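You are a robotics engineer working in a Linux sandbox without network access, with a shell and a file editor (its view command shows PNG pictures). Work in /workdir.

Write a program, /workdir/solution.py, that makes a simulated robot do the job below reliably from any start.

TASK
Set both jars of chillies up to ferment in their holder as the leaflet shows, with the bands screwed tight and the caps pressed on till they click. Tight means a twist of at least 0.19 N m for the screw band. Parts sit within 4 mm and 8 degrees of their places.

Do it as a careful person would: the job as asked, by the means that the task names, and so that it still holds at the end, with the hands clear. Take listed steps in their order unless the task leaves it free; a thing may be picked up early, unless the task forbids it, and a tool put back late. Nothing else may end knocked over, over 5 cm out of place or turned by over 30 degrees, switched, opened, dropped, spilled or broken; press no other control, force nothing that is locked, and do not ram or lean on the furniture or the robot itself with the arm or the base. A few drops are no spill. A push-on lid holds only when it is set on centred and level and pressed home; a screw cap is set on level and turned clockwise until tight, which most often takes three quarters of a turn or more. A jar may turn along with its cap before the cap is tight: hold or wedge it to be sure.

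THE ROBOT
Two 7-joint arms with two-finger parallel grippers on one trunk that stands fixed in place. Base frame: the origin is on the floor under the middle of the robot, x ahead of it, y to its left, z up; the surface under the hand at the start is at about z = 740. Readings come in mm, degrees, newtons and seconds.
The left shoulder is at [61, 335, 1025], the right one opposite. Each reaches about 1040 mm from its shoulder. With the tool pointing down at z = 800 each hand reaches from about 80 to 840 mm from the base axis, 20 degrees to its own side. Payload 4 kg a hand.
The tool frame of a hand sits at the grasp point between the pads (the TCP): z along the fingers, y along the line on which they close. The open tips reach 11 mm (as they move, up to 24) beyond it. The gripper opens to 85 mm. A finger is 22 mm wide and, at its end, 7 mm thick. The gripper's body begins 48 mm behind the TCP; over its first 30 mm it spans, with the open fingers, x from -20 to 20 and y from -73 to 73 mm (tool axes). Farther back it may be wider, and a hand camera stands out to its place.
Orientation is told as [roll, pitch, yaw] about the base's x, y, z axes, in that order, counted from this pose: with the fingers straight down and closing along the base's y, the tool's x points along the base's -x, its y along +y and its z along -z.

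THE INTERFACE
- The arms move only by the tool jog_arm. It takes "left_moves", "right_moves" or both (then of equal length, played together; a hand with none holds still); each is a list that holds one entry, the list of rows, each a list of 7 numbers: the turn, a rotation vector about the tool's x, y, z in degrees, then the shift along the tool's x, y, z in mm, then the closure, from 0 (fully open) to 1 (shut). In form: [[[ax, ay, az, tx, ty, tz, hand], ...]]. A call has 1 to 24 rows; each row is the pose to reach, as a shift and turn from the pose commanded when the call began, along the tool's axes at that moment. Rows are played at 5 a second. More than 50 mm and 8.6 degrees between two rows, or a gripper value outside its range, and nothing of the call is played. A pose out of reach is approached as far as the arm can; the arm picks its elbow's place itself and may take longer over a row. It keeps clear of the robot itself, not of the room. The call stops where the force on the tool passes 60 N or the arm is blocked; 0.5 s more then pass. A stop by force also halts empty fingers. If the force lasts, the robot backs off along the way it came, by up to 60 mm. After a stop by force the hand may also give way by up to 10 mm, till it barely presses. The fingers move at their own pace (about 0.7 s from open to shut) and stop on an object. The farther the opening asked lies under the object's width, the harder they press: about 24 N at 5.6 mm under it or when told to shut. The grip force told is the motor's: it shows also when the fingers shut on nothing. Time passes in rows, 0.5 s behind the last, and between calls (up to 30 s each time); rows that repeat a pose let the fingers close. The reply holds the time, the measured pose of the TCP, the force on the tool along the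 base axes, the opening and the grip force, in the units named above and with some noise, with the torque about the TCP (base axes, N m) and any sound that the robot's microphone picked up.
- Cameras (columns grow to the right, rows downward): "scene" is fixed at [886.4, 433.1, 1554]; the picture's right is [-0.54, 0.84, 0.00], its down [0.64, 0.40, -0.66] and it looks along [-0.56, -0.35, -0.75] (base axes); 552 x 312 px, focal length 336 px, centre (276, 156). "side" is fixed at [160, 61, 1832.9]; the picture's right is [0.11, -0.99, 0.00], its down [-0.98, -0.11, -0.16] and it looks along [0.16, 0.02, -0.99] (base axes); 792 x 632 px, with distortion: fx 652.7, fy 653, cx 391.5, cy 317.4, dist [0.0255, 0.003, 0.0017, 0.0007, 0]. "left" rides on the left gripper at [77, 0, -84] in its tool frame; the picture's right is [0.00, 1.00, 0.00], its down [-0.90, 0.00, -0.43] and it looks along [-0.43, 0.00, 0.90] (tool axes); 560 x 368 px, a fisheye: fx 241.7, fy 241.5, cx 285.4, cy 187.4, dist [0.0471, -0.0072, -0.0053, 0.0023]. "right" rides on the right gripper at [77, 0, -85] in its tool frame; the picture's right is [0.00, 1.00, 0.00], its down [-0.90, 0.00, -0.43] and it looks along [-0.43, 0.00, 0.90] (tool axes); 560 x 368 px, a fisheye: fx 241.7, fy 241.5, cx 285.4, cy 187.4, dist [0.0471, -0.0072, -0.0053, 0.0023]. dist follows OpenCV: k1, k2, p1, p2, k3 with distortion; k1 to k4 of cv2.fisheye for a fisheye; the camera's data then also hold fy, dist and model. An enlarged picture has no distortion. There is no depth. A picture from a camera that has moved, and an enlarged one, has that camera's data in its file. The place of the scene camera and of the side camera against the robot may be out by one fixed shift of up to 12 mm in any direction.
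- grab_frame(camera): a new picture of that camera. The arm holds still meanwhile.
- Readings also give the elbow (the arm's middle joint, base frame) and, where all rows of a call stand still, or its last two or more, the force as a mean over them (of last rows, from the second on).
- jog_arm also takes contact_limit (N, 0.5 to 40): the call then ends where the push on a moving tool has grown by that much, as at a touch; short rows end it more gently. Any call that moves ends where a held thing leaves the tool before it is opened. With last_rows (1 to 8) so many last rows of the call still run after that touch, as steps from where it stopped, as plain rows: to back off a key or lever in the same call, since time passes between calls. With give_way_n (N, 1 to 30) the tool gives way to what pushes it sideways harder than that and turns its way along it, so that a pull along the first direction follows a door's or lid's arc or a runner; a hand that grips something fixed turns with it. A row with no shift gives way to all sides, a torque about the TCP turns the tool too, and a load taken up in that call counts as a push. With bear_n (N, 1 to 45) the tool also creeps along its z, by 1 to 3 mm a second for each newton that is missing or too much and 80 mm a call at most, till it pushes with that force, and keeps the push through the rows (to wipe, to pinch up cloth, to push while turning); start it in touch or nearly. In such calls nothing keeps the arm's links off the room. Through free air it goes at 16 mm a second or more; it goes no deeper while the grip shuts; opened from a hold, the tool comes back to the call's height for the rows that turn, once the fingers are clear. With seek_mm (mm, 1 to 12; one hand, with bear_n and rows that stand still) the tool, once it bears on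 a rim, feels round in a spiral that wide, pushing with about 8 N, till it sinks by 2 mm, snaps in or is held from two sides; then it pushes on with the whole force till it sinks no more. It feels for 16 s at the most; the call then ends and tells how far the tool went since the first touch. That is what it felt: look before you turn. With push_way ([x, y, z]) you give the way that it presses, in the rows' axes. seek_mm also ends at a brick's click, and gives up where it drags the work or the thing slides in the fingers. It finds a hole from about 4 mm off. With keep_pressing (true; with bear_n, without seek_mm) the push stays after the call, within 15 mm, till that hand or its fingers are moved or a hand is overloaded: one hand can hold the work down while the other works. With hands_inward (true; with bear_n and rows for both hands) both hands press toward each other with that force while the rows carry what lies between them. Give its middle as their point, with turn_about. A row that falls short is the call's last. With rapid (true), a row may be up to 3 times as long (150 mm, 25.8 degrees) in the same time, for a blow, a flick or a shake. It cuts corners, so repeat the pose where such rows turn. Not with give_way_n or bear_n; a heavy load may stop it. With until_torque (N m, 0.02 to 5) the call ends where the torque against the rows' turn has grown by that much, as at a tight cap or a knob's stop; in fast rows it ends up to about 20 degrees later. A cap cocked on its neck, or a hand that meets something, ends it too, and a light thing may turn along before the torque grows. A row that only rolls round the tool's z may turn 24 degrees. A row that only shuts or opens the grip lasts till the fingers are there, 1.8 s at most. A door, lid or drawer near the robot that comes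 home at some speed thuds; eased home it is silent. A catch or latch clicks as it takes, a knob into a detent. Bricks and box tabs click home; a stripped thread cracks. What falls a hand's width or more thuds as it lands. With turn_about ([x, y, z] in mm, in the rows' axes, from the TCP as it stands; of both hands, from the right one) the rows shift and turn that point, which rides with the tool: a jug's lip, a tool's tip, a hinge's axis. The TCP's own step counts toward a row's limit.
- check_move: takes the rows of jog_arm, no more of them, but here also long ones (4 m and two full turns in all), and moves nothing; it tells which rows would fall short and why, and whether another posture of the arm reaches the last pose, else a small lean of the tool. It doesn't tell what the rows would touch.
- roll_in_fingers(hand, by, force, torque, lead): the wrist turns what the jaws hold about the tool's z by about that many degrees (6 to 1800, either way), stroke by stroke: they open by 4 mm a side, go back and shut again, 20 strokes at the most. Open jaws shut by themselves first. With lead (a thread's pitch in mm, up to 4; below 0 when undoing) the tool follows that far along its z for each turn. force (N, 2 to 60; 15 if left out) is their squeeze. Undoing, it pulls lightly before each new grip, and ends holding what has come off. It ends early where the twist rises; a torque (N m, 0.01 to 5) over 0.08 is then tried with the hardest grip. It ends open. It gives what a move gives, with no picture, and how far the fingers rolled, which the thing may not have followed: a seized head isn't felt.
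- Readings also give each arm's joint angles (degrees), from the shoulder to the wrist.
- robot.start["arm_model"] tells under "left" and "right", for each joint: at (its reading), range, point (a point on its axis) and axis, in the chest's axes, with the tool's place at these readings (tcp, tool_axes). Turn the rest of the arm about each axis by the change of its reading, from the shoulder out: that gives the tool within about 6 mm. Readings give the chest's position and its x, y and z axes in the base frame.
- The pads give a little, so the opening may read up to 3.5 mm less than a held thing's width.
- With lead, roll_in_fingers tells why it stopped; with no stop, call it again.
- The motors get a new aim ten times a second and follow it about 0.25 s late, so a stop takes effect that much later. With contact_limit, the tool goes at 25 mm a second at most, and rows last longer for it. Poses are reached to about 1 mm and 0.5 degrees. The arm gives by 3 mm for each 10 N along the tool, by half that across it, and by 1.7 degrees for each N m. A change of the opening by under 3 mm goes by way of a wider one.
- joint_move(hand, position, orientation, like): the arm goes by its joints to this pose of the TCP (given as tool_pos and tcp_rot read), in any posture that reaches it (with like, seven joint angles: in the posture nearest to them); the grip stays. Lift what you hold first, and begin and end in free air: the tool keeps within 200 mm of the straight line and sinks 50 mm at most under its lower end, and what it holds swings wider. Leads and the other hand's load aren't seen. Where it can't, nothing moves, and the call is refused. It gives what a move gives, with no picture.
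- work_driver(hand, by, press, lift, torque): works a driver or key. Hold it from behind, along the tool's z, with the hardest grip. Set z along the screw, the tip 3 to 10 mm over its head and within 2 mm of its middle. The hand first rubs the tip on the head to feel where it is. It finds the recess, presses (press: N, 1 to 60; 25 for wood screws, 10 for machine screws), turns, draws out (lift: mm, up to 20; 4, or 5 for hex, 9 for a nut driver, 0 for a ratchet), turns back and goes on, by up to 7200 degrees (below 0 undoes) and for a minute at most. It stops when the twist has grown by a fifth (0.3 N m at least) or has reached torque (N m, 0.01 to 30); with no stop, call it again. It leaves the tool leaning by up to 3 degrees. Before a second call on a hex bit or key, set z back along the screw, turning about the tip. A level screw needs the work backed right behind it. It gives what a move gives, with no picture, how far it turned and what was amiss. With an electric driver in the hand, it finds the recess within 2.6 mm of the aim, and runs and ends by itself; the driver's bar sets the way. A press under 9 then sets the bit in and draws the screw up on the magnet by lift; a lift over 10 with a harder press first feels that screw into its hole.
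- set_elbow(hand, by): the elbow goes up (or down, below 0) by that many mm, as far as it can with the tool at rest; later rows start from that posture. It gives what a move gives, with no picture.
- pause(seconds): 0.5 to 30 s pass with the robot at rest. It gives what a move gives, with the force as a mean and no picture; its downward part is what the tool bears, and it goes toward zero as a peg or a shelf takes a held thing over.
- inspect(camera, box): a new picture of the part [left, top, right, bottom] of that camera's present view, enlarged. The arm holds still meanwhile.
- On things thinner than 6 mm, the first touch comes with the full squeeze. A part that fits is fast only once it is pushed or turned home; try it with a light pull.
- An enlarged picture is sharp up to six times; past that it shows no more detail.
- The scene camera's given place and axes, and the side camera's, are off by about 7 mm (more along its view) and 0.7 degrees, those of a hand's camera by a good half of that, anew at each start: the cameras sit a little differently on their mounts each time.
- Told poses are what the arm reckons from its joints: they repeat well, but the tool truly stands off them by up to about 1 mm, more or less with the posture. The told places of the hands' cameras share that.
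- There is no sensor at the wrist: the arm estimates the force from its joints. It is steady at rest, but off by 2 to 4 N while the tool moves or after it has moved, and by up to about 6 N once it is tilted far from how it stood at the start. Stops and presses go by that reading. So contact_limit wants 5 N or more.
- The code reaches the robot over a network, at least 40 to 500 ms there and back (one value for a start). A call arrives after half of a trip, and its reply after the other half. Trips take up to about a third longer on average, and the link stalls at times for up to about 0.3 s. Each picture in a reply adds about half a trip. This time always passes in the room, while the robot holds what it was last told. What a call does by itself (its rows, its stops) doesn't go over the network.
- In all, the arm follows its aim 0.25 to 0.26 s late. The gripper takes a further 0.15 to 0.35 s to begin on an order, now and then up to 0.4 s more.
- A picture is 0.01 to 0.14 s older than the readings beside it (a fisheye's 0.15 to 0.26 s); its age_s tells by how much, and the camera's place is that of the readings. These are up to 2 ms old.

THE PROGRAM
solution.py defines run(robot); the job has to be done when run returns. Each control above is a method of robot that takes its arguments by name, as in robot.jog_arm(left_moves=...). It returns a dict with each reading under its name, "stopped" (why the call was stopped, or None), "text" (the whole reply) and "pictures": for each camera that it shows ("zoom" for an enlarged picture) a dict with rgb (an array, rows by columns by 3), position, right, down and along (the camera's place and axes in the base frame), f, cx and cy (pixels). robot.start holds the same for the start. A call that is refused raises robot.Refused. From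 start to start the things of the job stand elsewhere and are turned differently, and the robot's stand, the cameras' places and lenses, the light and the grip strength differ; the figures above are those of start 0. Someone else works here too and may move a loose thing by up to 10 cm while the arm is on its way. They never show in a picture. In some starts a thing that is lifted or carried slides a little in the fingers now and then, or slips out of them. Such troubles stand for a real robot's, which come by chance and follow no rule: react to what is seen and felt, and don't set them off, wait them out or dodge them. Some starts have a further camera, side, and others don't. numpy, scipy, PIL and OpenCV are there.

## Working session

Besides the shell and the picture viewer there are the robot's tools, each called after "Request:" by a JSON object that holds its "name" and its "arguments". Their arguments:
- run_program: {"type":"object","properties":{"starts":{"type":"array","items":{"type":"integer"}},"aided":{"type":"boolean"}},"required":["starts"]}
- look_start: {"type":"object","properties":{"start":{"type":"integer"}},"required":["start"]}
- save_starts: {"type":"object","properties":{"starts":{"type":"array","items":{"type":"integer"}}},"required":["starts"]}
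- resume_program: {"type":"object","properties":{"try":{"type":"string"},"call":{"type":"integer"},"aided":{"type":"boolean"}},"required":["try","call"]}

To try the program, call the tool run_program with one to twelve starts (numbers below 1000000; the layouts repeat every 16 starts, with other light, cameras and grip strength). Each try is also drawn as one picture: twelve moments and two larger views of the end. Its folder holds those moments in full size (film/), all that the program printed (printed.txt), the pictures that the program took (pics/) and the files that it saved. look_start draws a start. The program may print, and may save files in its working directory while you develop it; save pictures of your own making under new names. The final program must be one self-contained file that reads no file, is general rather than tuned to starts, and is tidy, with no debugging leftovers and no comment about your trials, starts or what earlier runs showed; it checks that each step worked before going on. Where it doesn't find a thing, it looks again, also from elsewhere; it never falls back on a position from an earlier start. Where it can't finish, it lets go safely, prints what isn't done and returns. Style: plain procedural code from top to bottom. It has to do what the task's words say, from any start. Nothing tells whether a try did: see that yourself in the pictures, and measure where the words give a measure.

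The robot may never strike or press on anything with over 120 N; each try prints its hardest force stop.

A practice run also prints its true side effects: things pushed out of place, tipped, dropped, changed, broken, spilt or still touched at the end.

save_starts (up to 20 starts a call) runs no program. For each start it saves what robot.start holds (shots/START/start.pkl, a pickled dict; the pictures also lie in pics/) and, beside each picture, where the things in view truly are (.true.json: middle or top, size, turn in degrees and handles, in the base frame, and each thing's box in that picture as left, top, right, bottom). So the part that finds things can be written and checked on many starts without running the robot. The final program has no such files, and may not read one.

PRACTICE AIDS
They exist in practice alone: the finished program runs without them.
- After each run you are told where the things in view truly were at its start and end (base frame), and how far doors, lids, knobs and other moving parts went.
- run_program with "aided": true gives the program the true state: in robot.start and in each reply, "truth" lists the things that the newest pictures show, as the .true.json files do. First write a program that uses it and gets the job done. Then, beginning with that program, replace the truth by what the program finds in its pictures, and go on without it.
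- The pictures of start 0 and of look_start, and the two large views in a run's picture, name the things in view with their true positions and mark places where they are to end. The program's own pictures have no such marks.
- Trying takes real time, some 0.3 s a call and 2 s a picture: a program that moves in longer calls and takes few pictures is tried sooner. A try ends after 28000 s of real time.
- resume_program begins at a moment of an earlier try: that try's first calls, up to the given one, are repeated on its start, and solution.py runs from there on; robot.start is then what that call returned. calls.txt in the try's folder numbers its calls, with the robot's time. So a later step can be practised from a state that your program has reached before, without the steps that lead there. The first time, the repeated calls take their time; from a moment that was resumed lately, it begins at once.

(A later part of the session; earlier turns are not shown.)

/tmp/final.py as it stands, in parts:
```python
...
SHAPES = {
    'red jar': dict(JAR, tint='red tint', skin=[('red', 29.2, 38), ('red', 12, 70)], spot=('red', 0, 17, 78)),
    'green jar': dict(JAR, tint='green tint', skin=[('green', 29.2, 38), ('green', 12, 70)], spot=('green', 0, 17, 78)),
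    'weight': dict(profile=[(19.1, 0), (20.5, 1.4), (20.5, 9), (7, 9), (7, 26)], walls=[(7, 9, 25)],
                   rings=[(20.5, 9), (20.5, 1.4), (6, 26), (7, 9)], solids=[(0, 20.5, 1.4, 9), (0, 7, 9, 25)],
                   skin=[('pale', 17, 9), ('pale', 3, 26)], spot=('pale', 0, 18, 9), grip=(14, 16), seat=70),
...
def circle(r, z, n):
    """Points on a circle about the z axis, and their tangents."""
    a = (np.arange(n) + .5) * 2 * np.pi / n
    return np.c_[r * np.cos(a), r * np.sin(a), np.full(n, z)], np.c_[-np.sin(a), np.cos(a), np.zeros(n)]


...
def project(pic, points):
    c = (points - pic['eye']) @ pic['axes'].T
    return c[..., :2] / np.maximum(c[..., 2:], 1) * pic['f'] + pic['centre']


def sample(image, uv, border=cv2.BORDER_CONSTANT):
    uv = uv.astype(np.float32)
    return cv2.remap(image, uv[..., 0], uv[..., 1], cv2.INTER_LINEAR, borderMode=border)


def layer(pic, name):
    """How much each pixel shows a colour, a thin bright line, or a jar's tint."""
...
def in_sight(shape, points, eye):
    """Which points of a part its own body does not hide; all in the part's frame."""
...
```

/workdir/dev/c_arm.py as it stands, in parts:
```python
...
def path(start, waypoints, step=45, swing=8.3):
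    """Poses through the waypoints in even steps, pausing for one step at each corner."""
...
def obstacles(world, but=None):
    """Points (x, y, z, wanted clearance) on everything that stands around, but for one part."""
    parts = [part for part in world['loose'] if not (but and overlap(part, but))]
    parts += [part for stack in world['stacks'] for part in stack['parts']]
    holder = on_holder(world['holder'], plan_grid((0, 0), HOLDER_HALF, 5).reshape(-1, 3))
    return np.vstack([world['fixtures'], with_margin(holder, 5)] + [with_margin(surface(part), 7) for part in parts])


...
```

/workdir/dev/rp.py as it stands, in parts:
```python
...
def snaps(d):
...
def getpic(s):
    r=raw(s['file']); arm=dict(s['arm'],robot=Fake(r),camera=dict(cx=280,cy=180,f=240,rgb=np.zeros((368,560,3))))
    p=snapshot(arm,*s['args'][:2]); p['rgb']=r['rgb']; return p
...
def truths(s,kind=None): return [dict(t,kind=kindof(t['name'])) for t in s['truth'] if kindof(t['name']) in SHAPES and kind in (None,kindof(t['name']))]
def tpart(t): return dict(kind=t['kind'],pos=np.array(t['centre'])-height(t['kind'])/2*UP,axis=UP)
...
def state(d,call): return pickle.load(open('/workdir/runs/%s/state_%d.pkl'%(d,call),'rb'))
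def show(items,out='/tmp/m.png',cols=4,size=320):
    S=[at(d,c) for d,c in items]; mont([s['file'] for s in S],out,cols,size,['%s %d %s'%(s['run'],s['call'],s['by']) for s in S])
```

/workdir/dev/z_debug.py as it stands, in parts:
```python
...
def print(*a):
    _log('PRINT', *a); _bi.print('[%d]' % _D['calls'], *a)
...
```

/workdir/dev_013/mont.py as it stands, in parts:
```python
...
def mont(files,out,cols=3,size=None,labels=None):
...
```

View /tmp/m.png

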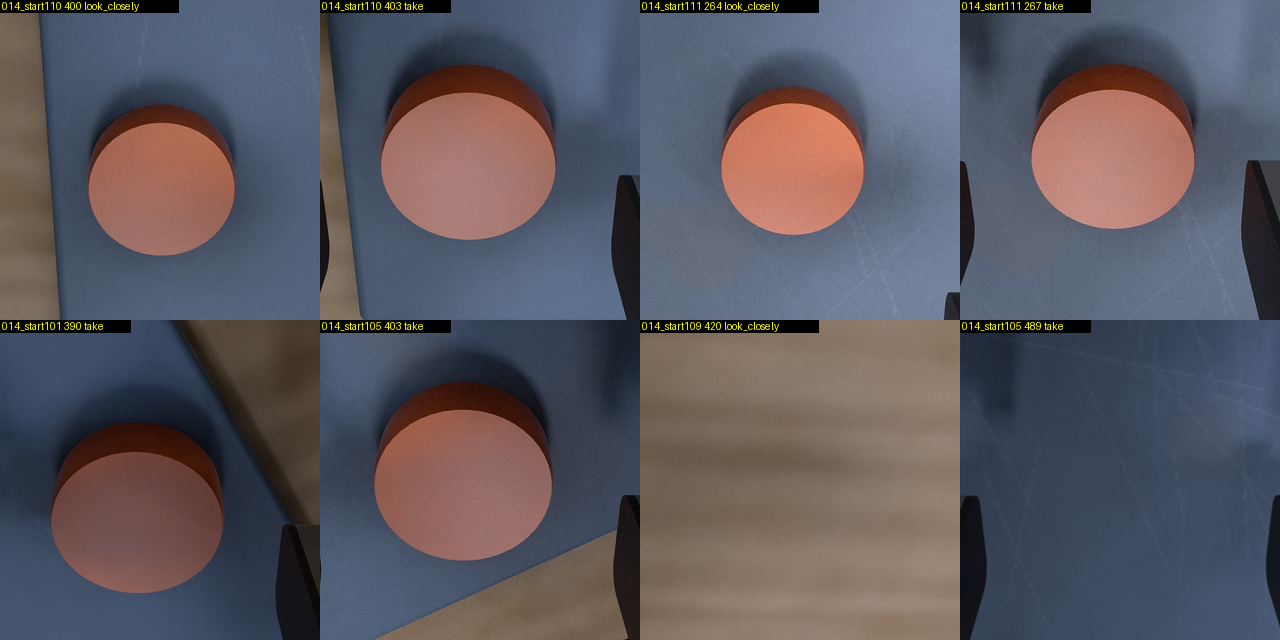

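```bash
cd /workdir && cat > /tmp/t.py <<'EOF'
exec(open('/workdir/dev/rp.py').read())
R=[]
for d in sorted(glob.glob('/workdir/runs/01[34]_start*')):
    if not os.path.exists(d+'/snaps.pkl'): continue
    for s in snaps(d):
        if s['by'] not in ('look_closely','take','measure_held','look_at_placed','survey_pictures'): continue
        p=None
        for t in truths(s):
            if t['tilt']>3: continue
            near=np.linalg.norm(np.array(t['centre'])-s['args'][0])<15
            wide=s['args'][1]>200
            if not (near or wide): continue
            if wide and t['centre'][2]>805: continue
            p=p or getpic(s); part=tpart(t); sh=SHAPES[t['kind']]
            for i,(col,r,z) in enumerate(sh['skin']):
                pts=circle(r,z,32)[0]; uv=project(p,pts+part['pos'])[None]
                k=in_sight(sh,pts,p['eye']-part['pos'])&(sample(p['clear'],uv)[0]>.99)
                if k.sum()>8: R.append((t['kind'],i,col,'wide' if wide else s['by'],*[float(np.median(sample(x,uv)[0,k])) for x in p['tones']],float(sample(layer(p,col),uv)[0,k].mean()),s['run'],s['call']))
        if p and s['by']=='survey_pictures':
            h=s['args'][0]
            for name,pt in (('wood',[760,h[1]-150*s['arm']['sign']*-1,740]),('wood',[230,h[1],740])):
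                uv=project(p,circle(12,0,16)[0]+pt)[None]
                if sample(p['clear'],uv).min()>.99: R.append((name,0,'orange','wide',*[float(np.median(sample(x,uv)[0])) for x in p['tones']],0,s['run'],s['call']))
pickle.dump(R,open('/tmp/col.pkl','wb'))
for key in sorted({r[:3] for r in R}):
  for wide in (0,1):
    A=np.array([r[4:8] for r in R if r[:3]==key and (r[3]=='wide')==wide])
    if len(A): print(key,'wide' if wide else 'near',len(A),'r',np.percentile(A[:,0],[0,3,50,97,100]),'b',np.percentile(A[:,1],[0,3,50,97,100]),'v',np.percentile(A[:,2],[0,3,97]),'hit',np.percentile(A[:,3],[0,3,10]))
EOF
time python3 /tmp/t.py
```

```text
('band', 0, 'gold') near 114 r [-0.04  0.08  0.11  0.14  0.15] b [-0.56 -0.55 -0.42 -0.38 -0.33] v [0.49 0.6  1.21] hit [0.59 0.69 0.86]
('band', 0, 'gold') wide 273 r [-0.07 -0.04  0.1   0.15  0.73] b [-0.54 -0.47 -0.35 -0.04  0.03] v [0.04 0.06 1.18] hit [0. 0. 0.]
('band', 1, 'gold') near 114 r [0.03 0.09 0.11 0.14 0.15] b [-0.56 -0.55 -0.41 -0.38 -0.37] v [0.52 0.61 1.2 ] hit [0.66 0.75 0.84]
('band', 1, 'gold') wide 280 r [-0.07 -0.04  0.09  0.14  0.67] b [-0.51 -0.46 -0.32 -0.03  0.03] v [0.04 0.06 1.15] hit [0. 0. 0.]
('bell', 0, 'yellow') near 79 r [0.07 0.08 0.15 0.21 0.24] b [-1.75 -1.61 -0.82 -0.23 -0.19] v [0.3  0.39 0.91] hit [0. 0. 0.]
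('bell', 0, 'yellow') wide 293 r [-0.17  0.06  0.15  0.17  0.2 ] b [-1.58 -1.47 -0.95 -0.06  0.02] v [0.02 0.06 1.18] hit [0. 0. 0.]
('bell', 1, 'yellow') near 79 r [-0.02 -0.02  0.19  0.25  0.26] b [-1.4  -1.37 -1.12  0.02  0.03] v [0.33 0.36 0.75] hit [0.   0.06 0.13]
('bell', 1, 'yellow') wide 298 r [-0.2   0.05  0.16  0.21  0.23] b [-1.38 -1.2  -0.78 -0.06  0.05] v [0.02 0.06 0.74] hit [0.   0.   0.22]
('cap', 0, 'orange') near 123 r [0.29 0.3  0.48 0.73 0.78] b [-0.91 -0.81 -0.22 -0.05 -0.05] v [0.39 0.49 0.99] hit [0. 0. 0.]
('cap', 0, 'orange') wide 368 r [-0.28  0.06  0.61  0.69  0.73] b [-1.31 -1.13 -0.61 -0.03  0.05] v [0.04 0.07 1.19] hit [0.   0.   0.11]
('cap', 1, 'orange') near 123 r [0.33 0.34 0.53 0.73 0.77] b [-0.92 -0.82 -0.26 -0.08 -0.07] v [0.39 0.48 0.99] hit [0.   0.   0.23]
('cap', 1, 'orange') wide 377 r [-0.21  0.07  0.53  0.67  0.69] b [-1.07 -0.96 -0.48 -0.02  0.03] v [0.04 0.07 1.11] hit [0.   0.   0.12]
('cup', 0, 'pale') near 112 r [-0.06 -0.06 -0.05 -0.02 -0.02] b [0.   0.04 0.06 0.08 0.08] v [0.43 0.52 0.95] hit [0.53 0.68 0.75]
('cup', 0, 'pale') wide 264 r [-0.12 -0.09 -0.03  0.09  0.14] b [-0.12 -0.07  0.04  0.12  0.14] v [0.02 0.06 0.9 ] hit [0.   0.   0.47]
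('cup', 1, 'pale') near 112 r [-0.05 -0.05 -0.04  0.17  0.18] b [-1.63 -1.28  0.05  0.07  0.07] v [0.54 0.6  0.96] hit [0. 0. 0.]
('cup', 1, 'pale') wide 235 r [-0.06 -0.06 -0.04  0.07  0.16] b [-0.1  -0.04  0.05  0.08  0.08] v [0.02 0.08 0.98] hit [0. 0. 1.]
('cup', 2, 'pale') wide 48 r [-0.28 -0.11 -0.01  0.12  0.13] b [-0.67 -0.2   0.02  0.12  0.14] v [0.03 0.04 0.74] hit [0. 0. 0.]
('green jar', 0, 'green') near 67 r [-0.74 -0.73 -0.58 -0.19 -0.06] b [-0.72 -0.7  -0.54 -0.04 -0.02] v [0.14 0.16 0.46] hit [0.02 0.5  0.58]
('green jar', 0, 'green') wide 77 r [-0.68 -0.65 -0.25  0.04  0.12] b [-0.56 -0.54 -0.23  0.08  0.12] v [0.08 0.15 0.51] hit [0. 0. 0.]
('green jar', 1, 'green') near 67 r [-0.38 -0.37 -0.25 -0.09 -0.08] b [-1.32 -1.27 -0.48 -0.11 -0.1 ] v [0.25 0.26 0.62] hit [0.32 0.34 0.4 ]
('green jar', 1, 'green') wide 79 r [-0.34 -0.33 -0.27  0.07  0.08] b [-1.21 -1.08 -0.64 -0.02 -0.01] v [0.05 0.09 0.74] hit [0.   0.   0.52]
('lid', 0, 'pale') near 127 r [-0.02 -0.01  0.01  0.13  0.15] b [-0.52 -0.5  -0.02  0.03  0.03] v [0.17 0.22 0.86] hit [0. 0. 0.]
('lid', 0, 'pale') wide 221 r [-0.62 -0.04 -0.02  0.12  0.4 ] b [-0.62 -0.12  0.03  0.05  0.06] v [0.03 0.06 1.18] hit [0.   0.   0.48]
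('lid', 1, 'black') near 127 r [-0.07 -0.06 -0.02  0.02  0.06] b [-0.04  0.02  0.09  0.13  0.14] v [0.02 0.04 0.2 ] hit [0.77 0.85 0.93]
('lid', 1, 'black') wide 214 r [-0.25 -0.12 -0.03  0.13  0.24] b [-0.57 -0.12  0.09  0.16  0.21] v [0.04 0.06 0.41] hit [0.   0.   0.35]
('red jar', 0, 'red') near 64 r [-0.05  0.02  0.84  1.32  1.38] b [-0.16 -0.16 -0.01  0.09  0.13] v [0.25 0.29 0.59] hit [0.   0.   0.31]
('red jar', 0, 'red') wide 76 r [-0.04 -0.01  0.35  1.11  1.13] b [-0.15 -0.11  0.05  0.18  0.19] v [0.04 0.05 0.55] hit [0. 0. 0.]
('red jar', 1, 'red') near 64 r [0.08 0.08 0.85 1.3  1.34] b [-0.33 -0.26 -0.01  0.07  0.08] v [0.32 0.37 0.74] hit [0.12 0.14 0.18]
('red jar', 1, 'red') wide 77 r [0.04 0.07 0.83 1.05 1.11] b [-0.33 -0.27 -0.17  0.03  0.06] v [0.03 0.05 0.83] hit [0. 0. 0.]
('weight', 0, 'pale') near 115 r [-0.01 -0.    0.02  0.08  0.08] b [-0.17 -0.16 -0.06  0.    0.01] v [0.27 0.33 0.94] hit [0. 0. 0.]
('weight', 0, 'pale') wide 192 r [-0.26 -0.01  0.02  0.11  0.31] b [-0.55 -0.12 -0.04 -0.    0.02] v [0.03 0.06 1.1 ] hit [0.   0.   0.36]
('weight', 1, 'pale') near 115 r [-0.06 -0.03  0.01  0.04  0.06] b [-0.13 -0.08 -0.01  0.1   0.13] v [0.05 0.07 1.02] hit [0. 0. 0.]
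('weight', 1, 'pale') wide 191 r [-0.31 -0.04  0.02  0.11  0.17] b [-0.87 -0.12 -0.05  0.02  0.09] v [0.03 0.06 1.16] hit [0. 0. 0.]
('wood', 0, 'orange') wide 152 r [-0.05 -0.03  0.12  0.17  0.45] b [-0.28 -0.26 -0.12  0.09  0.1 ] v [0.01 0.03 0.93] hit [0. 0. 0.]
real	0m40.296s
user	0m34.479s
sys	0m5.216s
```

```bash
cd /workdir && L(){ awk -v a=$2 -v b=$3 '$1>=a && $1<=b' runs/014_start$1/log.txt | grep -v "  prior\|  loose" | cut -c1-${4:-175}; }; echo 99; L 99 20 40 | grep -v "mv " | grep "weight\|leaflet" ; L 99 75 77; echo 102; L 102 84 101; L 102 108 110; grep -m5 "      weight" runs/014_start102/log.txt | cut -c1-150;  echo 111; L 111 116 120; grep  "      lid" runs/014_start111/log.txt | cut -c1-150 | head -5
```

```text
99
  37   72.3       weight [604.8 348.8 749.7] tilt 1.1 score 0.93 | err [ 1.6 -0.3 -0.3] tilt 0 yaw -76.0
  37   72.3       weight [ 529.3 -222.3  749.3] tilt 1.2 score 0.91 | err [-0.9  5.9  2.3] tilt 28 yaw 43.0
  37   72.3       weight [560.9 279.  749.3] tilt 1.5 score 0.72 | err [-42.  -70.3  -0.7] tilt 0 yaw -76.0
  37   72.3      leaflet {'way': 12, 'foot': np.float64(692.656047858041), 'ends': (np.float64(-267.82345628435746), np.float64(175.64441812941075))}
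  75  152.6    mv l [ 506.5  216.3  930.7 -180.    -0.2    0.1] e [0.9 0.8 0.2] F [2.4, 0.1, 1.5] Tz 0.15 w 72.5   
  76  152.6   PLACED red jar [521.3 215.2 762. ] tilt 0.0 score 0.55 | err [ 1.3  0.2 -0. ] tilt 0 yaw 80.0 shift [ 0.5 -0.3 -0. ]
  76  152.6 ===== red jar weight
  76  152.6   grasp None cpu 0.1
  76  152.6 PRINT red jar: no clear grasp of the weight was found
  77  154.6    mv l [ 506.3  215.8  970.6 -180.    -0.2    0.1] e [0.4 0.  0.1] F [0.9, 0.8, -0.4] Tz 0.06 w 72.5   
  77  154.6   grasp None cpu 0.1
  77  154.6 PRINT red jar: no clear grasp of the weight was found
102
  84  153.7    mv l [ 412.5  221.3  812.2 -180.     0.1    0.1] e [ 0.2 -0.1 -0.3] F [-0.6, 1.2, -1.0] Tz 0.01 w 32.8   
  86  156.0    mv l [ 412.5  220.6  789.1 -180.     0.1    0.2] e [ 0.2 -0.8 -0.8] F [1.1, 0.8, -0.6] Tz -0.01 w 32.8 {'contact_limit': 8}  
  87  157.6    mv l [ 412.7  221.4  790.  -180.     0.1    0.1] e  F [0.7, 0.5, -0.1] Tz 0.11 w 14.0   
  88  158.7    mv l [ 412.6  221.5  820.4 -180.     0.1    0.1] e [0.2 0.4 0.7] F [0.0, 1.0, -2.8] Tz -0.13 w 14.0   
  89  161.7    mv l [ 433.2  115.5  940.5 -180.    -0.4   -0.1] e [0.  0.1 0.5] F [-0.4, 2.2, -1.4] Tz 0.0 w 14.0   
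  90  161.7   HELD weight [432.9 115.1 901. ] tilt 0.5 score 0.74 | err [0.8 0.2 1. ] tilt 1 yaw -141.0 tool [-0.4  0.1 39.5] [-0.3  0.1]
  91  161.7   holder [0.0, 0.0, -0.0, 0.0, -0.0, -0.0] [471.39, 60.53, 0.24] q 0.40 cpu 0.0
  91  161.7   TARGET [471.2 115.5] pocket [471.2 115.5]
  92  164.6    mv l [ 471.3  116.   906.4 -180.1   -0.2    0.2] e [-0.4  0.3 -0.1] F [0.1, 1.1, -0.7] Tz 0.0 w 14.0   
  93  166.9    mv l [ 471.4  115.1  883.  -180.1   -0.2    0.2] e [-0.2 -0.7 -0. ] F [0.8, 2.6, 0.8] Tz 0.09 w 14.0 {'contact_limit': 6}  
  93  166.9   LOWER above 0.0 foot [470.9 114.9  81.5]
  94  168.5    mv l [ 471.5  115.2  883.3 -180.    -0.3    0.2] e  F [0.3, 2.2, 0.2] Tz 0.1 w 20.4   
  95  169.8    mv l [ 471.8  115.9  918.6 -180.    -0.3    0.2] e [0.3 0.3 0.6] F [0.2, 0.8, -2.2] Tz -0.07 w 20.4   
  96  171.6    mv l [ 463.7  116.1  945.8 -180.     0.2   -0.1] e [0.2 0.6 0.8] F [0.0, 1.7, -2.2] Tz 0.0 w 20.0   
  97  171.6   PLACED weight [467.1 114.6 832.1] tilt 0.2 score 0.97 | err [1.1 0.6 0.1] tilt 0 yaw -145.0 shift [-4.  -0.9  0.1]
  97  171.6 PRINT red jar: the weight sits askew
  98  173.4    mv l [ 463.   115.9  985.5 -180.1    0.1   -0.1] e [-0.5  0.2  0.2] F [-0.1, 1.8, 0.1] Tz 0.01 w 20.4   
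  98  173.4   grasp None cpu 0.1
  98  173.4 PRINT red jar: no clear grasp of the weight was found
  99  174.5    mv l [ 463.4  115.9 1000.2 -180.1    0.1   -0.1] e [0.  0.1 0.2] F [-0.5, 0.8, -2.3] Tz 0.0 w 20.4   
 100  178.2    mv l [ 302.2  480.  1079.8 -180.2    0.2    0.1] e [ 2.2  0.  -0.2] F [0.4, 0.9, 0.3] Tz 0.0 w 20.0   
 100  178.2   grasp None cpu 0.1
 100  178.2 PRINT red jar: no clear grasp of the weight was found
 101  180.0    mv r [ 301.2 -480.2 1081.4 -179.9   -0.1    0.1] e [ 0.7 -0.5  1. ] F [-0.9, 1.7, -0.1] Tz -0.07 w 72.0   
 101  180.0   grasp None cpu 0.1
 101  180.0 PRINT red jar: no clear grasp of the weight was found
 108  187.9    mv r [ 300.3 -479.5 1080.4 -179.9   -0.1    0.1] e [0.3 0.5 0.4] F [-0.7, 0.9, -0.2] Tz 0.04 w 72.0   
 108  187.9 ===== green jar weight
 109  188.8    mv r [ 300.3 -479.5 1080.4 -179.9   -0.1    0.1] e [0.3 0.5 0.4] F [-0.6, 0.9, -0.3] Tz 0.04 w 72.0   
 109  188.8   grasp None cpu 0.1
 109  188.8 PRINT green jar: no clear grasp of the weight was found
 110  189.8    mv l [ 300.   480.6 1079.7 -180.2    0.1    0.2] e [ 0.   0.6 -0.3] F [0.8, 1.5, -1.5] Tz 0.06 w 20.0   
 110  189.8   grasp None cpu 0.1
 110  189.8 PRINT green jar: no clear grasp of the weight was found
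  38   74.2       weight [412.  221.7 750. ] tilt 0.5 score 0.96 | err [1.  0.6 0. ] tilt 0 yaw -140.0
  38   74.2       weight [261.4 -49.  748.9] tilt 32.3 score 0.87 | err [ 1.4 -1.1 -1.1] tilt 34 yaw 8.0
  38   74.2       weight [387.7 -86.3 749.4] tilt 1.3 score 0.67 | err [134.7 -38.6   1.4] tilt 34 yaw 8.0
  38   74.2       weight [533.2 -79.3 749.5] tilt 0.9 score 0.64 | err [280.4 -31.2   1.5] tilt 34 yaw 8.0
  38   74.2       weight [323.7  14.9 750.2] tilt 0.9 score 0.63 | err [70.9 62.8  2.2] tilt 34 yaw 8.0
111
 116  184.6   PLACED weight [570.   56.  832.4] tilt 0.1 score 0.92 | err [-0.   0.   0.4] tilt 0 yaw -100.0 shift [0.1 0.3 0.4]
 116  184.6 ===== green jar lid
 117  189.2    mv r [ 301.3 -480.8 1079.5 -180.1    0.3   -0.1] e [ 1.3 -0.8 -0.5] F [0.3, 1.1, 1.4] Tz 0.09 w 20.2   
 117  189.2   grasp None cpu 0.1
 117  189.2 PRINT green jar: no clear grasp of the lid was found
 118  190.9    mv l [ 301.3  480.3 1079.7 -179.9   -0.1   -0.1] e [ 0.9  0.2 -0.2] F [0.0, -1.4, 0.7] Tz -0.01 w 20.2   
 118  190.9   grasp None cpu 0.1
 118  190.9 PRINT green jar: no clear grasp of the lid was found
 119  191.8    mv l [ 301.3  480.3 1079.8 -179.9   -0.1   -0.1] e [ 0.9  0.2 -0.1] F [-0.2, -0.9, 0.3] Tz 0.0 w 20.2   
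 120  192.6    mv l [ 300.6  480.7 1079.7 -179.9   -0.1   -0.1] e [ 0.6  0.7 -0.3] F [1.3, -0.1, 0.5] Tz -0.07 w 20.2   
 120  192.6   grasp None cpu 0.1
 120  192.6 PRINT green jar: no clear grasp of the lid was found
  38   70.0       lid [466.1  25.2 749.3] tilt 0.6 score 0.97 | err [-0.9  3.1 -0.7] tilt 0 yaw -45.0
  38   70.0       lid [356.7 100.3 746.7] tilt 23.8 score 0.95 | err [ 0.8 -1.7 -1.3] tilt 25 yaw 94.0
```

```bash
cd /workdir && grep -n -i -A9 "FIT held  weight" runs/008_start14/log.txt | grep -v TRUTH | cut -c1-200 | tail -12; for s in 99 101 102 103 104 105 106 107 108 109 110 111; do grep -B9 "PLACED weight" runs/014_start$s/log.txt | grep "LOWER\|PLACED weight" | awk '{printf "%s ", $0} /PLACED/{print ""}' | sed 's/  */ /g' | cut -c12-190; done
```

```text
47:  FIT held  weight [474.02 305.7  989.31] [ 0.16 -0.2 ] moved [-0.32  0.02 -0.29] in tool [ 0.55 -0.38 40.79] [-0.4   0.16]
48-go [ 570.2  163.8 1030. ] left [ 570.5  163.8 1029.7] yaw -89.9 [-0.1 -0. ] q7 -107.9 F [-0.3, -0.3, 1.3] T [-0.08, -0.06, 0.0] w 14.1 35.8 t 68.2 
49-go [570.2 163.8 906.8] left [570.  163.8 907.2] yaw -90.0 [-0.1 -0.1] q7 -107.5 F [1.1, -0.9, 1.3] T [-0.12, 0.05, -0.06] w 14.1 36.0 t 69.4 
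50-zoom held weight [202, 142, 366, 306] 738.5 285.0 149.8 (560, 560, 3)
51:  FIT held  weight [569.55 164.42 866.02] [-0.16 -0.42] moved [-0.14  0.14 -0.38] in tool [ 0.69 -0.52 41.17] [-0.52 -0.06]
52-go [570.2 163.8 881.9] left [571.2 164.6 882.6] yaw -89.9 [ 0. -0.] q7 -107.4 F [0.3, -1.4, 0.1] T [0.04, -0.01, -0.1] w 14.1 35.6 t 72.7 
53-zoom watch weight [231, 121, 333, 223] 1281.0 299.0 366.3 (560, 560, 3)
56-bottom of weight at [ 0.96  0.76 79.8 ]
57-go [570.5 164.1 882.1] left [571.1 164.6 882.2] yaw -89.9 [ 0. -0.] q7 -107.4 F [0.2, -1.1, 0.3] T [0.03, -0.11, -0.15] w 19.5 0.1 t 74.9 
58-go [570.5 164.1 952.1] left [570.2 163.7 952.5] yaw -89.9 [ 0.  -0.1] q7 -108.0 F [1.1, -1.0, -0.5] T [0.04, 0.13, -0.05] w 19.5 0.0 t 76.6 
59-zoom placed weight [229, 116, 339, 226] 1180.8 287.2 365.4 (560, 560, 3)
60-  FIT placed  weight [570.27 166.7  832.49] [ 0.13 -0.1 ] moved [0.41 2.31 0.48] in tool [  3.    -0.14 120.01] [-0.1   0.23]
LOWER above -0.7 foot [519.1 105.5 80.3] 108 202.5 PLACED weight [518.6 105.9 832.2] tilt 0.3 score 0.94 | err [-0.3 -0.1 0.2] tilt 0 yaw 46.0 shift [-0.6 0.4 0.2] 
OWER above 0.1 foot [570.6 213.7 82.4] 96 152.5 PLACED weight [571.7 212.5 832.2] tilt 0.1 score 0.95 | err [ 0.8 -0.4 0.2] tilt 0 yaw 105.0 shift [ 0.8 -1.5 0.2] 
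LOWER above -0.6 foot [570. 105.4 80.9] 116 180.7 PLACED weight [569.7 105.6 831.9] tilt 0.3 score 0.95 | err [ 0.8 0.6 -0.1] tilt 0 yaw -179.0 shift [-0.7 0.2 -0.1] 
OWER above 0.0 foot [470.9 114.9 81.5] 97 171.6 PLACED weight [467.1 114.6 832.1] tilt 0.2 score 0.97 | err [1.1 0.6 0.1] tilt 0 yaw -145.0 shift [-4. -0.9 0.1] 
LOWER above 0.1 foot [519.8 14.9 80.8] 223 278.7 PLACED weight [519.4 15. 832.3] tilt 0.2 score 0.95 | err [ 0.4 -0. 0.3] tilt 0 yaw 88.0 shift [-0.8 -0.1 0.3] 
OWER above 0.1 foot [469.9 65.7 81.4] 96 166.2 PLACED weight [470.2 65.3 832.7] tilt 0.2 score 0.98 | err [0.2 0.3 0.7] tilt 0 yaw 159.0 shift [0.3 0.2 0.7] 
LOWER above 0.2 foot [469.1 -44.9 76.6] 116 198.5 PLACED weight [469.6 -45. 832.4] tilt 0.0 score 0.98 | err [-0.4 0. 0.4] tilt 0 yaw 79.0 shift [ 0. -0.5 0.4] 
OWER above -0.3 foot [519.2 114.6 81.5] 96 157.0 PLACED weight [519.6 115. 832.6] tilt 0.0 score 0.96 | err [-0.4 -0. 0.6] tilt 0 yaw 80.0 shift [-0.1 0.2 0.6] 
LOWER above 0.4 foot [520.1 3.9 82.5] 115 179.0 PLACED weight [520.2 4.6 833.6] tilt 1.9 score 0.65 | err [-3.5 -0.1 1.5] tilt 0 yaw -56.0 shift [0.5 0.2 1.6] 
OWER above -0.5 foot [520.1 65.6 80.8] 96 155.0 PLACED weight [519.5 65.3 832.4] tilt 0.3 score 0.94 | err [ 0.6 -0.7 0.4] tilt 0 yaw 149.0 shift [-0.7 0.1 0.4] 
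LOWER above 0.1 foot [520.3 -44.7 80.8] 115 177.4 PLACED weight [520.7 -46.4 832.6] tilt 0.3 score 0.93 | err [ 0.7 -0.4 0.6] tilt 0 yaw -40.0 shift [ 0.7 -1.5 0.6] 
LOWER above 0.3 foot [568.9 115.3 81.9] 110 251.6 PLACED weight [570.2 115.5 832.8] tilt 0.2 score 0.94 | err [-0.7 -0.5 0.8] tilt 0 yaw -49.0 shift [1.4 0.5 0.8] 
LOWER above 0.7 foot [569.4 4.8 82.4] 130 289.3 PLACED weight [569.3 5.1 832.3] tilt 0.2 score 0.90 | err [ 0.3 -0.8 0.3] tilt 0 yaw -13.0 shift [-0.3 0.6 0.3] 
LOWER above -0.1 foot [567.5 65.1 81.6] 120 196.9 PLACED weight [567.7 64.8 833. ] tilt 0.2 score 0.95 | err [-2.2 -0.2 1. ] tilt 0 yaw -57.0 shift [-0.1 -0.1 1. ] 
LOWER above -1.0 foot [569.8 -45.7 80.6] 140 227.7 PLACED weight [569.5 -46.6 832.6] tilt 0.4 score 0.94 | err [-0.5 -0.5 0.6] tilt 0 yaw 58.0 shift [-0.3 -0.7 0.6] 
OWER above -0.1 foot [519.5 213.5 80.1] 101 172.8 PLACED weight [519.1 211.7 831.3] tilt 0.2 score 0.96 | err [-0.9 -0.3 -0.7] tilt 0 yaw 36.0 shift [-0.3 -2.4 -0.7] 
LOWER above -0.8 foot [520.7 104.3 80.2] 121 204.3 PLACED weight [519.5 104.1 832.3] tilt 0.1 score 0.95 | err [ 0.5 -0.9 0.3] tilt 0 yaw 169.0 shift [-0.6 -0.5 0.3] 
OWER above 0.1 foot [569.6 164.5 82. ] 96 166.1 PLACED weight [570.2 164.3 832.8] tilt 0.1 score 0.96 | err [-0.8 -0.7 0.8] tilt 0 yaw -103.0 shift [ 0.8 -0.4 0.8] 
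LOWER above -0.2 foot [570.5 54.8 80.4] 116 197.8 PLACED weight [570.2 54.1 832.5] tilt 0.2 score 0.98 | err [0.2 0.2 0.5] tilt 0 yaw 77.0 shift [-0.2 -0.3 0.5] 
OWER above 0.5 foot [570.2 166.1 81.7] 96 155.8 PLACED weight [570.3 166.2 832.3] tilt 0.1 score 0.94 | err [0.3 0.2 0.3] tilt 0 yaw 78.0 shift [0.1 0.3 0.3] 
LOWER above 0.2 foot [569.8 55.5 82.1] 116 184.6 PLACED weight [570. 56. 832.4] tilt 0.1 score 0.92 | err [-0. 0. 0.4] tilt 0 yaw -100.0 shift [0.1 0.3 0.4] 
```

```bash
cd /workdir && cat > /tmp/t.py <<'EOF'
exec(open('/workdir/dev/rp.py').read())
show([('014_start102',90),('014_start102',91),('014_start102',97),('014_start110',403)],cols=4,size=320)
EOF
python3 /tmp/t.py; ls runs/014_start102/film; python3 -c "
from PIL import Image
a=Image.open('/tmp/m.png'); b=Image.open('start0/pics/000_left.png'); print(b.size)"
```

```text
00_0s.png
01_14s.png
02_36s.png
03_50s.png
04_64s.png
05_86s.png
06_99s.png
07_123s.png
08_137s.png
09_154s.png
10_181s.png
11_201s.png
(560, 368)
```

```bash
cd /workdir && cat > /tmp/t.py <<'EOF'
exec(open('/workdir/dev/rp.py').read())
for d in sorted(glob.glob('/workdir/runs/014_start*')):
    for jar in ('red jar','green jar'):
        o=[]
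        for s in snaps(d):
            J=truths(s,jar)
            if not J or J[0]['centre'][2]<810: continue
            for w in truths(s,'weight'):
                e=np.array(w['centre'])-J[0]['centre']
                if np.hypot(*e[:2])<10 and e[2]<36:
                    v='%.1f'%np.hypot(*e[:2])
                    if not o or abs(float(v)-o[-1][0])>1.05: o.append((float(v),s['call'],s['by'][:6]))
        print(d[-3:],jar[0],o)
EOF
python3 /tmp/t.py
```

```text
101 r [(2.2, 96, 'look_a')]
101 g [(1.0, 116, 'look_a')]
102 r [(4.1, 97, 'look_a')]
102 g []
103 r [(1.0, 223, 'look_a'), (2.2, 285, 'look_a'), (3.6, 332, '_rl')]
103 g []
104 r [(0.0, 96, 'look_a'), (1.4, 203, '_rl')]
104 g [(0.0, 116, 'look_a'), (1.4, 260, '_rl'), (0.0, 274, '_rl')]
105 r [(1.0, 96, 'look_a')]
105 g [(3.0, 115, 'look_a')]
106 r [(1.0, 96, 'look_a')]
106 g [(0.0, 115, 'look_a'), (1.4, 254, 'look_a')]
107 r [(0.0, 110, 'look_a'), (1.4, 208, '_rl'), (0.0, 215, '_rl'), (1.4, 310, '_rl')]
107 g [(1.4, 130, 'look_a'), (2.8, 310, '_rl'), (1.0, 314, '_yaws')]
108 r [(1.0, 120, 'look_a'), (2.2, 225, '_rl'), (1.0, 249, '_yaws')]
108 g [(1.4, 140, 'look_a'), (0.0, 225, '_rl'), (2.0, 269, 'look_a')]
109 r [(3.0, 101, 'look_a')]
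109 g [(1.0, 121, 'look_a')]
110 r [(1.0, 96, 'look_a')]
110 g [(1.0, 116, 'look_a'), (2.2, 258, '_rl'), (1.0, 272, '_rl')]
111 r [(0.0, 96, 'look_a'), (1.4, 169, 'look_a')]
111 g [(1.4, 116, 'look_a')]
t99 r []
t99 g [(1.0, 108, 'look_a')]
```

View /tmp/m.png

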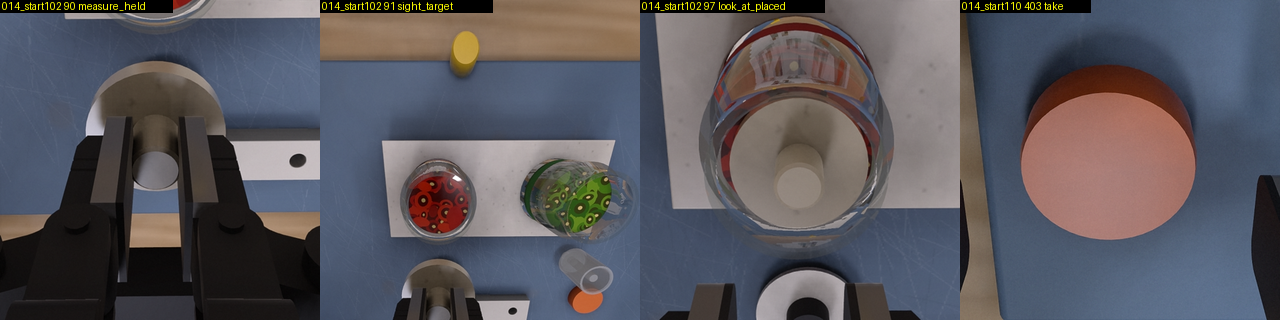

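```bash
cd /workdir && cat > /tmp/t.py <<'EOF'
exec(open('/workdir/dev/rp.py').read())
ims=[]
for d,c,k in (('014_start99',76,'weight'),('014_start111',116,'lid'),('014_start103',223,'weight')):
    arms,world=state(d,c)
    print(d,[(p['kind'],p['pos'].round().tolist(),round(p['score'],2)) for p in world['loose'] if p['kind']==k])
    im=np.full((500,400,3),255,np.uint8); h=world['holder']
    for q in obstacles(world):
        u,v=int(200-(q[0]-h[0]+50)*.55*-1),int(250-(q[1]-h[1])*.55)
        cv2.circle(im,(u,v),1,(255,0,0) if q[2]==767 else (0,0,0) if q[3]!=16 else (0,0,255),-1)
    ims.append(im)
mont(ims,'/tmp/m.png',3)
EOF
python3 /tmp/t.py;  L(){ awk -v a=$2 -v b=$3 '$1>=a && $1<=b' runs/014_start$1/log.txt | grep -v "  prior\|  loose" | cut -c1-${4:-175}; }; L 103 38 92 | grep -v "      \(weight\|lid\|band\|cup\|bell\|cap\)" | head -60
```

```text
014_start99 [('weight', [604.0, 348.0, 750.0], np.float64(0.92)), ('weight', [529.0, -222.0, 749.0], np.float64(0.91)), ('weight', [561.0, 279.0, 749.0], np.float64(0.72))]
014_start111 [('lid', [466.0, 25.0, 749.0], np.float64(0.97)), ('lid', [357.0, 100.0, 747.0], np.float64(0.95))]
014_start103 [('weight', [646.0, 23.0, 744.0], np.float64(0.77)), ('weight', [639.0, 88.0, 747.0], np.float64(0.71)), ('weight', [642.0, -8.0, 750.0], np.float64(0.68)), ('weight', [663.0, -470.0, 744.0], np.float64(0.64)), ('weight', [638.0, 120.0, 746.0], np.float64(0.62)), ('weight', [373.0, 8.0, 750.0], np.float64(0.62)), ('weight', [365.0, -76.0, 750.0], np.float64(0.6)), ('weight', [577.0, -468.0, 740.0], np.float64(0.6)), ('weight', [285.0, 51.0, 744.0], np.float64(0.39)), ('weight', [324.0, 319.0, 750.0], np.float64(0.31))]
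  38   66.2       red jar [299.2 260.1 745.7] tilt 15.5 score 0.89 | err [-0.2 -0.1 -1.1] tilt 16 yaw 72.0
  38   66.2       green jar [ 547.  -395.6  748.8] tilt 0.5 score 0.82 | err [ 1.2 -0.3 -1.2] tilt 0 yaw -146.0
  38   66.2      leaflet {'way': 0, 'foot': np.float64(686.2312622070312), 'ends': (np.float64(-306.8915405273437), np.float64(139.10845184326178))}
  38   66.2 ===== green jar green jar
  39   66.2   grasp (array([ 547. , -395.6,  814.3, -270. ,    0. ,   -0. ,    0. ]), 76) cpu 0.1
  40   75.0    mv r [ 546.6 -395.2  912.7 -269.8    0.1   -0.1] e [-0.4  0.4 -0.6] F [-0.8, -0.4, 1.5] Tz 0.21 w 76.5   
  42   75.0   CLOSE green jar [ 547.  -394.1  748. ] tilt 0.4 score 0.53 | err [ 0.7  0.7 -2. ] tilt 0 yaw -146.0 cpu 0.6
  43   75.0   grasp (array([ 547. , -394.1,  814.3, -270. ,    0. ,   -0. ,    0. ]), 76) cpu 0.1
  44   77.2    mv r [ 546.9 -394.5  878.9 -270.3    0.1   -0.1] e [-0.1 -0.4 -0.6] F [0.6, -0.3, 2.7] Tz 0.08 w 76.5   
  46   80.9    mv r [ 546.7 -394.7  814.1 -270.3    0.1   -0.1] e [-0.  -0.4 -0.2] F [1.1, -0.5, 0.3] Tz -0.01 w 76.5 {'contact_limit': 8}  
  47   82.8    mv r [ 546.5 -394.7  814.2 -270.2    0.1   -0.1] e  F [0.2, -0.2, 0.7] Tz -0.02 w 57.6   
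  48   83.7    mv r [ 546.6 -393.9  844.7 -270.2    0.1   -0. ] e [-0.1  0.5  0.5] F [2.1, -1.3, -3.1] Tz -0.14 w 57.6   
  49   87.5    mv r [ 481.7  -95.   881.9 -179.8    0.4    0.1] e [-0.5 -0.1 -0.4] F [1.6, 1.4, -1.3] Tz 0.11 w 57.6   
  50   87.5   HELD green jar [481.8 -94.9 817. ] tilt 0.2 score 0.57 | err [-0.1 -0.1 -1. ] tilt 0 yaw -56.0 tool [ 0.2  0.4 64.9] [ 0.  -0.2]
  51   87.5   holder [0.0, 0.0, -0.0, 0.0, 0.0, 0.0] [520.02, -41.23, -0.03] q 0.77 cpu 0.0
  51   87.5   TARGET [520.  -96.2] pocket [520.  -96.2]
  52   89.7    mv r [ 519.5  -96.4  849.1 -179.8   -0.2    0.2] e [-0.3 -0.3 -0.8] F [0.9, 0.6, -1.3] Tz 0.08 w 57.6   
  53   91.6    mv r [ 519.7  -95.6  839.1 -179.8   -0.1    0.1] e [-0.   0.6 14.7] F [3.0, -0.3, -2.3] Tz 0.11 w 57.6 {'contact_limit': 6} stopped in row 7 (right hand): the f
  54   92.8    mv r [ 519.8  -95.7  839.1 -179.8   -0.1    0.2] e [ 0.1 -0.1 15.2] F [0.7, -0.9, -3.6] Tz 0.14 w 57.6 {'contact_limit': 7} stopped in row 3 (right hand): the f
  54   92.8   LOWER above 15.2 foot [519.8 -96.2  12.2]
  55   93.9    mv r [ 519.3  -96.1  863.5 -179.8   -0.1    0.2] e [-0.5 -0.4 -0.6] F [0.4, 0.4, -2.1] Tz 0.02 w 57.6   
  56   95.7    mv r [ 482.4  -95.4  883.1 -180.3    0.3   -0.2] e [ 0.2 -0.5  0.1] F [2.6, -0.9, -0.1] Tz -0.03 w 57.6   
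  57   95.7   HELD green jar [482.  -95.8 818.1] tilt 0.1 score 0.54 | err [ 0.1 -0.6 -0.9] tilt 0 yaw -56.0 tool [-0.6  0.7 65. ] [ 0.3 -0.4]
  58   95.7   holder [0.0, 0.0, -0.0, 0.0, 0.0, 0.0] [520.2, -40.05, 0.0] q 0.89 cpu 0.0
  58   95.7   TARGET [520.2 -95. ] pocket [520.2 -95. ]
  59   97.9    mv r [ 520.6  -94.6  850.5 -180.3    0.3   -0.2] e [0.1 0.2 0.5] F [0.6, -0.9, -2.1] Tz -0.05 w 57.6   
  60   99.7    mv r [ 520.5  -95.1  838.8 -180.3    0.3   -0.2] e [-0.  -0.3 15.1] F [-0.2, -0.3, -1.0] Tz 0.06 w 57.6 {'contact_limit': 6} stopped in row 6 (right hand): the 
  61  100.8    mv r [ 520.4  -95.2  838.8 -180.3    0.3   -0.2] e [-0.1 -0.1 14.8] F [1.2, 0.1, -1.8] Tz 0.02 w 57.6 {'contact_limit': 7} stopped in row 3 (right hand): the fo
  61  100.8   LOWER above 14.8 foot [520.  -95.6  11.8]
  62  101.9    mv r [ 520.3  -94.9  864.  -180.3    0.3   -0.2] e [-0.1  0.3  0.2] F [0.5, 1.5, -2.7] Tz 0.1 w 57.6   
  63  103.7    mv r [ 482.4  -94.8  882.6 -179.8    0.4   -0.1] e [ 0.2  0.1 -0.6] F [1.8, -1.1, -3.2] Tz 0.21 w 57.6   
  64  103.7   HELD green jar [482.6 -94.6 817.5] tilt 0.8 score 0.65 | err [ 0.   0.  -0.5] tilt 1 yaw -56.0 tool [ 0.1  0.2 65.1] [-0.5  0.1]
  65  103.7   holder [-0.0, 0.0, -0.0, 0.0, 0.0, 0.0] [520.21, -40.01, 0.0] q 0.89 cpu 0.0
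  65  103.7   TARGET [520.2 -95. ] pocket [520.2 -95. ]
  66  105.9    mv r [ 522.2  -94.8  849.8 -179.8    0.1    0.4] e [-0.  -0.1 -0.3] F [3.3, 0.7, -1.1] Tz -0.1 w 57.6   
  67  107.5    mv r [ 522.2  -94.7  842.6 -179.8   -0.     0.4] e [-0.   0.  18.3] F [1.4, 1.5, -0.8] Tz 0.06 w 57.6 {'contact_limit': 6} stopped in row 5 (right hand): the fo
  68  108.6    mv r [ 522.   -94.7  842.4 -179.8    0.1    0.5] e [-0.2  0.  18.3] F [-3.1, 0.8, 2.0] Tz -0.13 w 57.6 {'contact_limit': 7} stopped in row 3 (right hand): the f
  68  108.6   LOWER above 18.3 foot [521.5 -94.8  15.3]
  69  109.8    mv r [ 522.6  -95.   867.7 -179.8    0.1    0.3] e [ 0.6 -0.3  0.3] F [1.7, 0.4, -2.6] Tz 0.01 w 57.6   
  70  111.6    mv r [ 482.3  -95.   883.1 -179.8    0.1    0.4] e [ 0.1 -0.1 -0.3] F [1.5, 0.6, -3.1] Tz 0.04 w 57.6   
  71  111.6   HELD green jar [482.6 -94.8 818.1] tilt 1.0 score 0.70 | err [-0.1 -0.2 -0.9] tilt 1 yaw -56.0 tool [ 0.8 -0.1 65. ] [-1.3  0.4]
  72  111.6   holder [0.0, 0.0, -0.0, 0.0, 0.0, 0.0] [520.14, -39.99, 0.0] q 0.90 cpu 0.0
  72  111.6   TARGET [520.1 -95. ] pocket [520.1 -95. ]
  73  113.7    mv r [ 518.9  -94.4  849.9 -180.2   -0.5    1.1] e [-0.4  0.3 -0.1] F [2.3, 0.2, -0.4] Tz 0.12 w 57.6   
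  74  115.6    mv r [ 519.9  -94.5  838.5 -180.2   -0.6    0.9] e [ 0.7  0.1 14.5] F [1.9, 0.6, -1.5] Tz -0.06 w 57.6 {'contact_limit': 6} stopped in row 7 (right hand): the f
  75  116.8    mv r [ 519.8  -94.2  838.4 -180.1   -0.6    1.1] e [-0.1  0.3 14.4] F [2.7, -2.5, 0.1] Tz -0.11 w 57.6 {'contact_limit': 7} stopped in row 3 (right hand): the f
  75  116.8   LOWER above 14.4 foot [519.3 -94.7  11.4]
  76  118.0    mv r [ 518.8  -94.7  863.6 -180.1   -0.6    1.1] e [-1.  -0.5  0.2] F [2.0, -1.2, -2.7] Tz -0.21 w 57.6   
  77  119.7    mv r [ 482.7  -94.9  883.2 -180.2    0.2    0.2] e [ 0.5 -0.  -0.4] F [2.6, 2.4, -2.6] Tz 0.05 w 57.6   
  78  119.7   HELD green jar [482.5 -94.9 818.6] tilt 0.4 score 0.61 | err [ 0.3 -0.2 -0.4] tilt 0 yaw -56.0 tool [ 0.   0.2 64.6] [-0.5  0.1]
  79  119.7   holder [0.0, 0.0, -0.0, 0.0, 0.0, 0.0] [520.23, -39.9, 0.01] q 0.90 cpu 0.0
  79  119.7   TARGET [520.2 -94.9] pocket [520.2 -94.9]
  80  121.9    mv r [ 521.1  -93.6  848.8 -180.1    0.     0.5] e [ 0.4 -0.6 -0.8] F [0.0, -0.8, -1.5] Tz 0.15 w 57.6   
  81  123.5    mv r [ 520.7  -93.5  842.3 -180.1    0.     0.4] e [-0.2 -0.3 18.2] F [1.6, -1.0, -2.0] Tz 0.22 w 57.6 {'contact_limit': 6} stopped in row 5 (right hand): the f
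  82  124.6    mv r [ 520.6  -93.4  842.4 -180.1    0.     0.4] e [-0.1  0.1 18.8] F [1.5, -1.1, -3.0] Tz -0.06 w 57.6 {'contact_limit': 7} stopped in row 3 (right hand): the 
  82  124.6   LOWER above 18.8 foot [520.2 -93.6  15.8]
  83  125.8    mv r [ 520.5  -92.7  867.7 -180.1    0.     0.4] e [-0.1  0.7  0.3] F [1.2, 0.3, -1.4] Tz -0.11 w 57.6   
  84  127.7    mv r [ 482.5  -94.9  882.7 -180.1    0.     0.4] e [ 0.3 -0.  -0.1] F [1.2, -1.3, -2.1] Tz 0.16 w 57.6   
  85  127.7   HELD green jar [482.7 -94.5 818.2] tilt 0.6 score 0.67 | err [-0.4 -0.1 -0.8] tilt 0 yaw -56.0 tool [ 0.7 -0.4 64.5] [-0.5  0.6]
  86  127.7   holder [0.0, 0.0, -0.0, 0.0, 0.0, 0.0] [520.37, -39.9, -0.02] q 0.90 cpu 0.0
```

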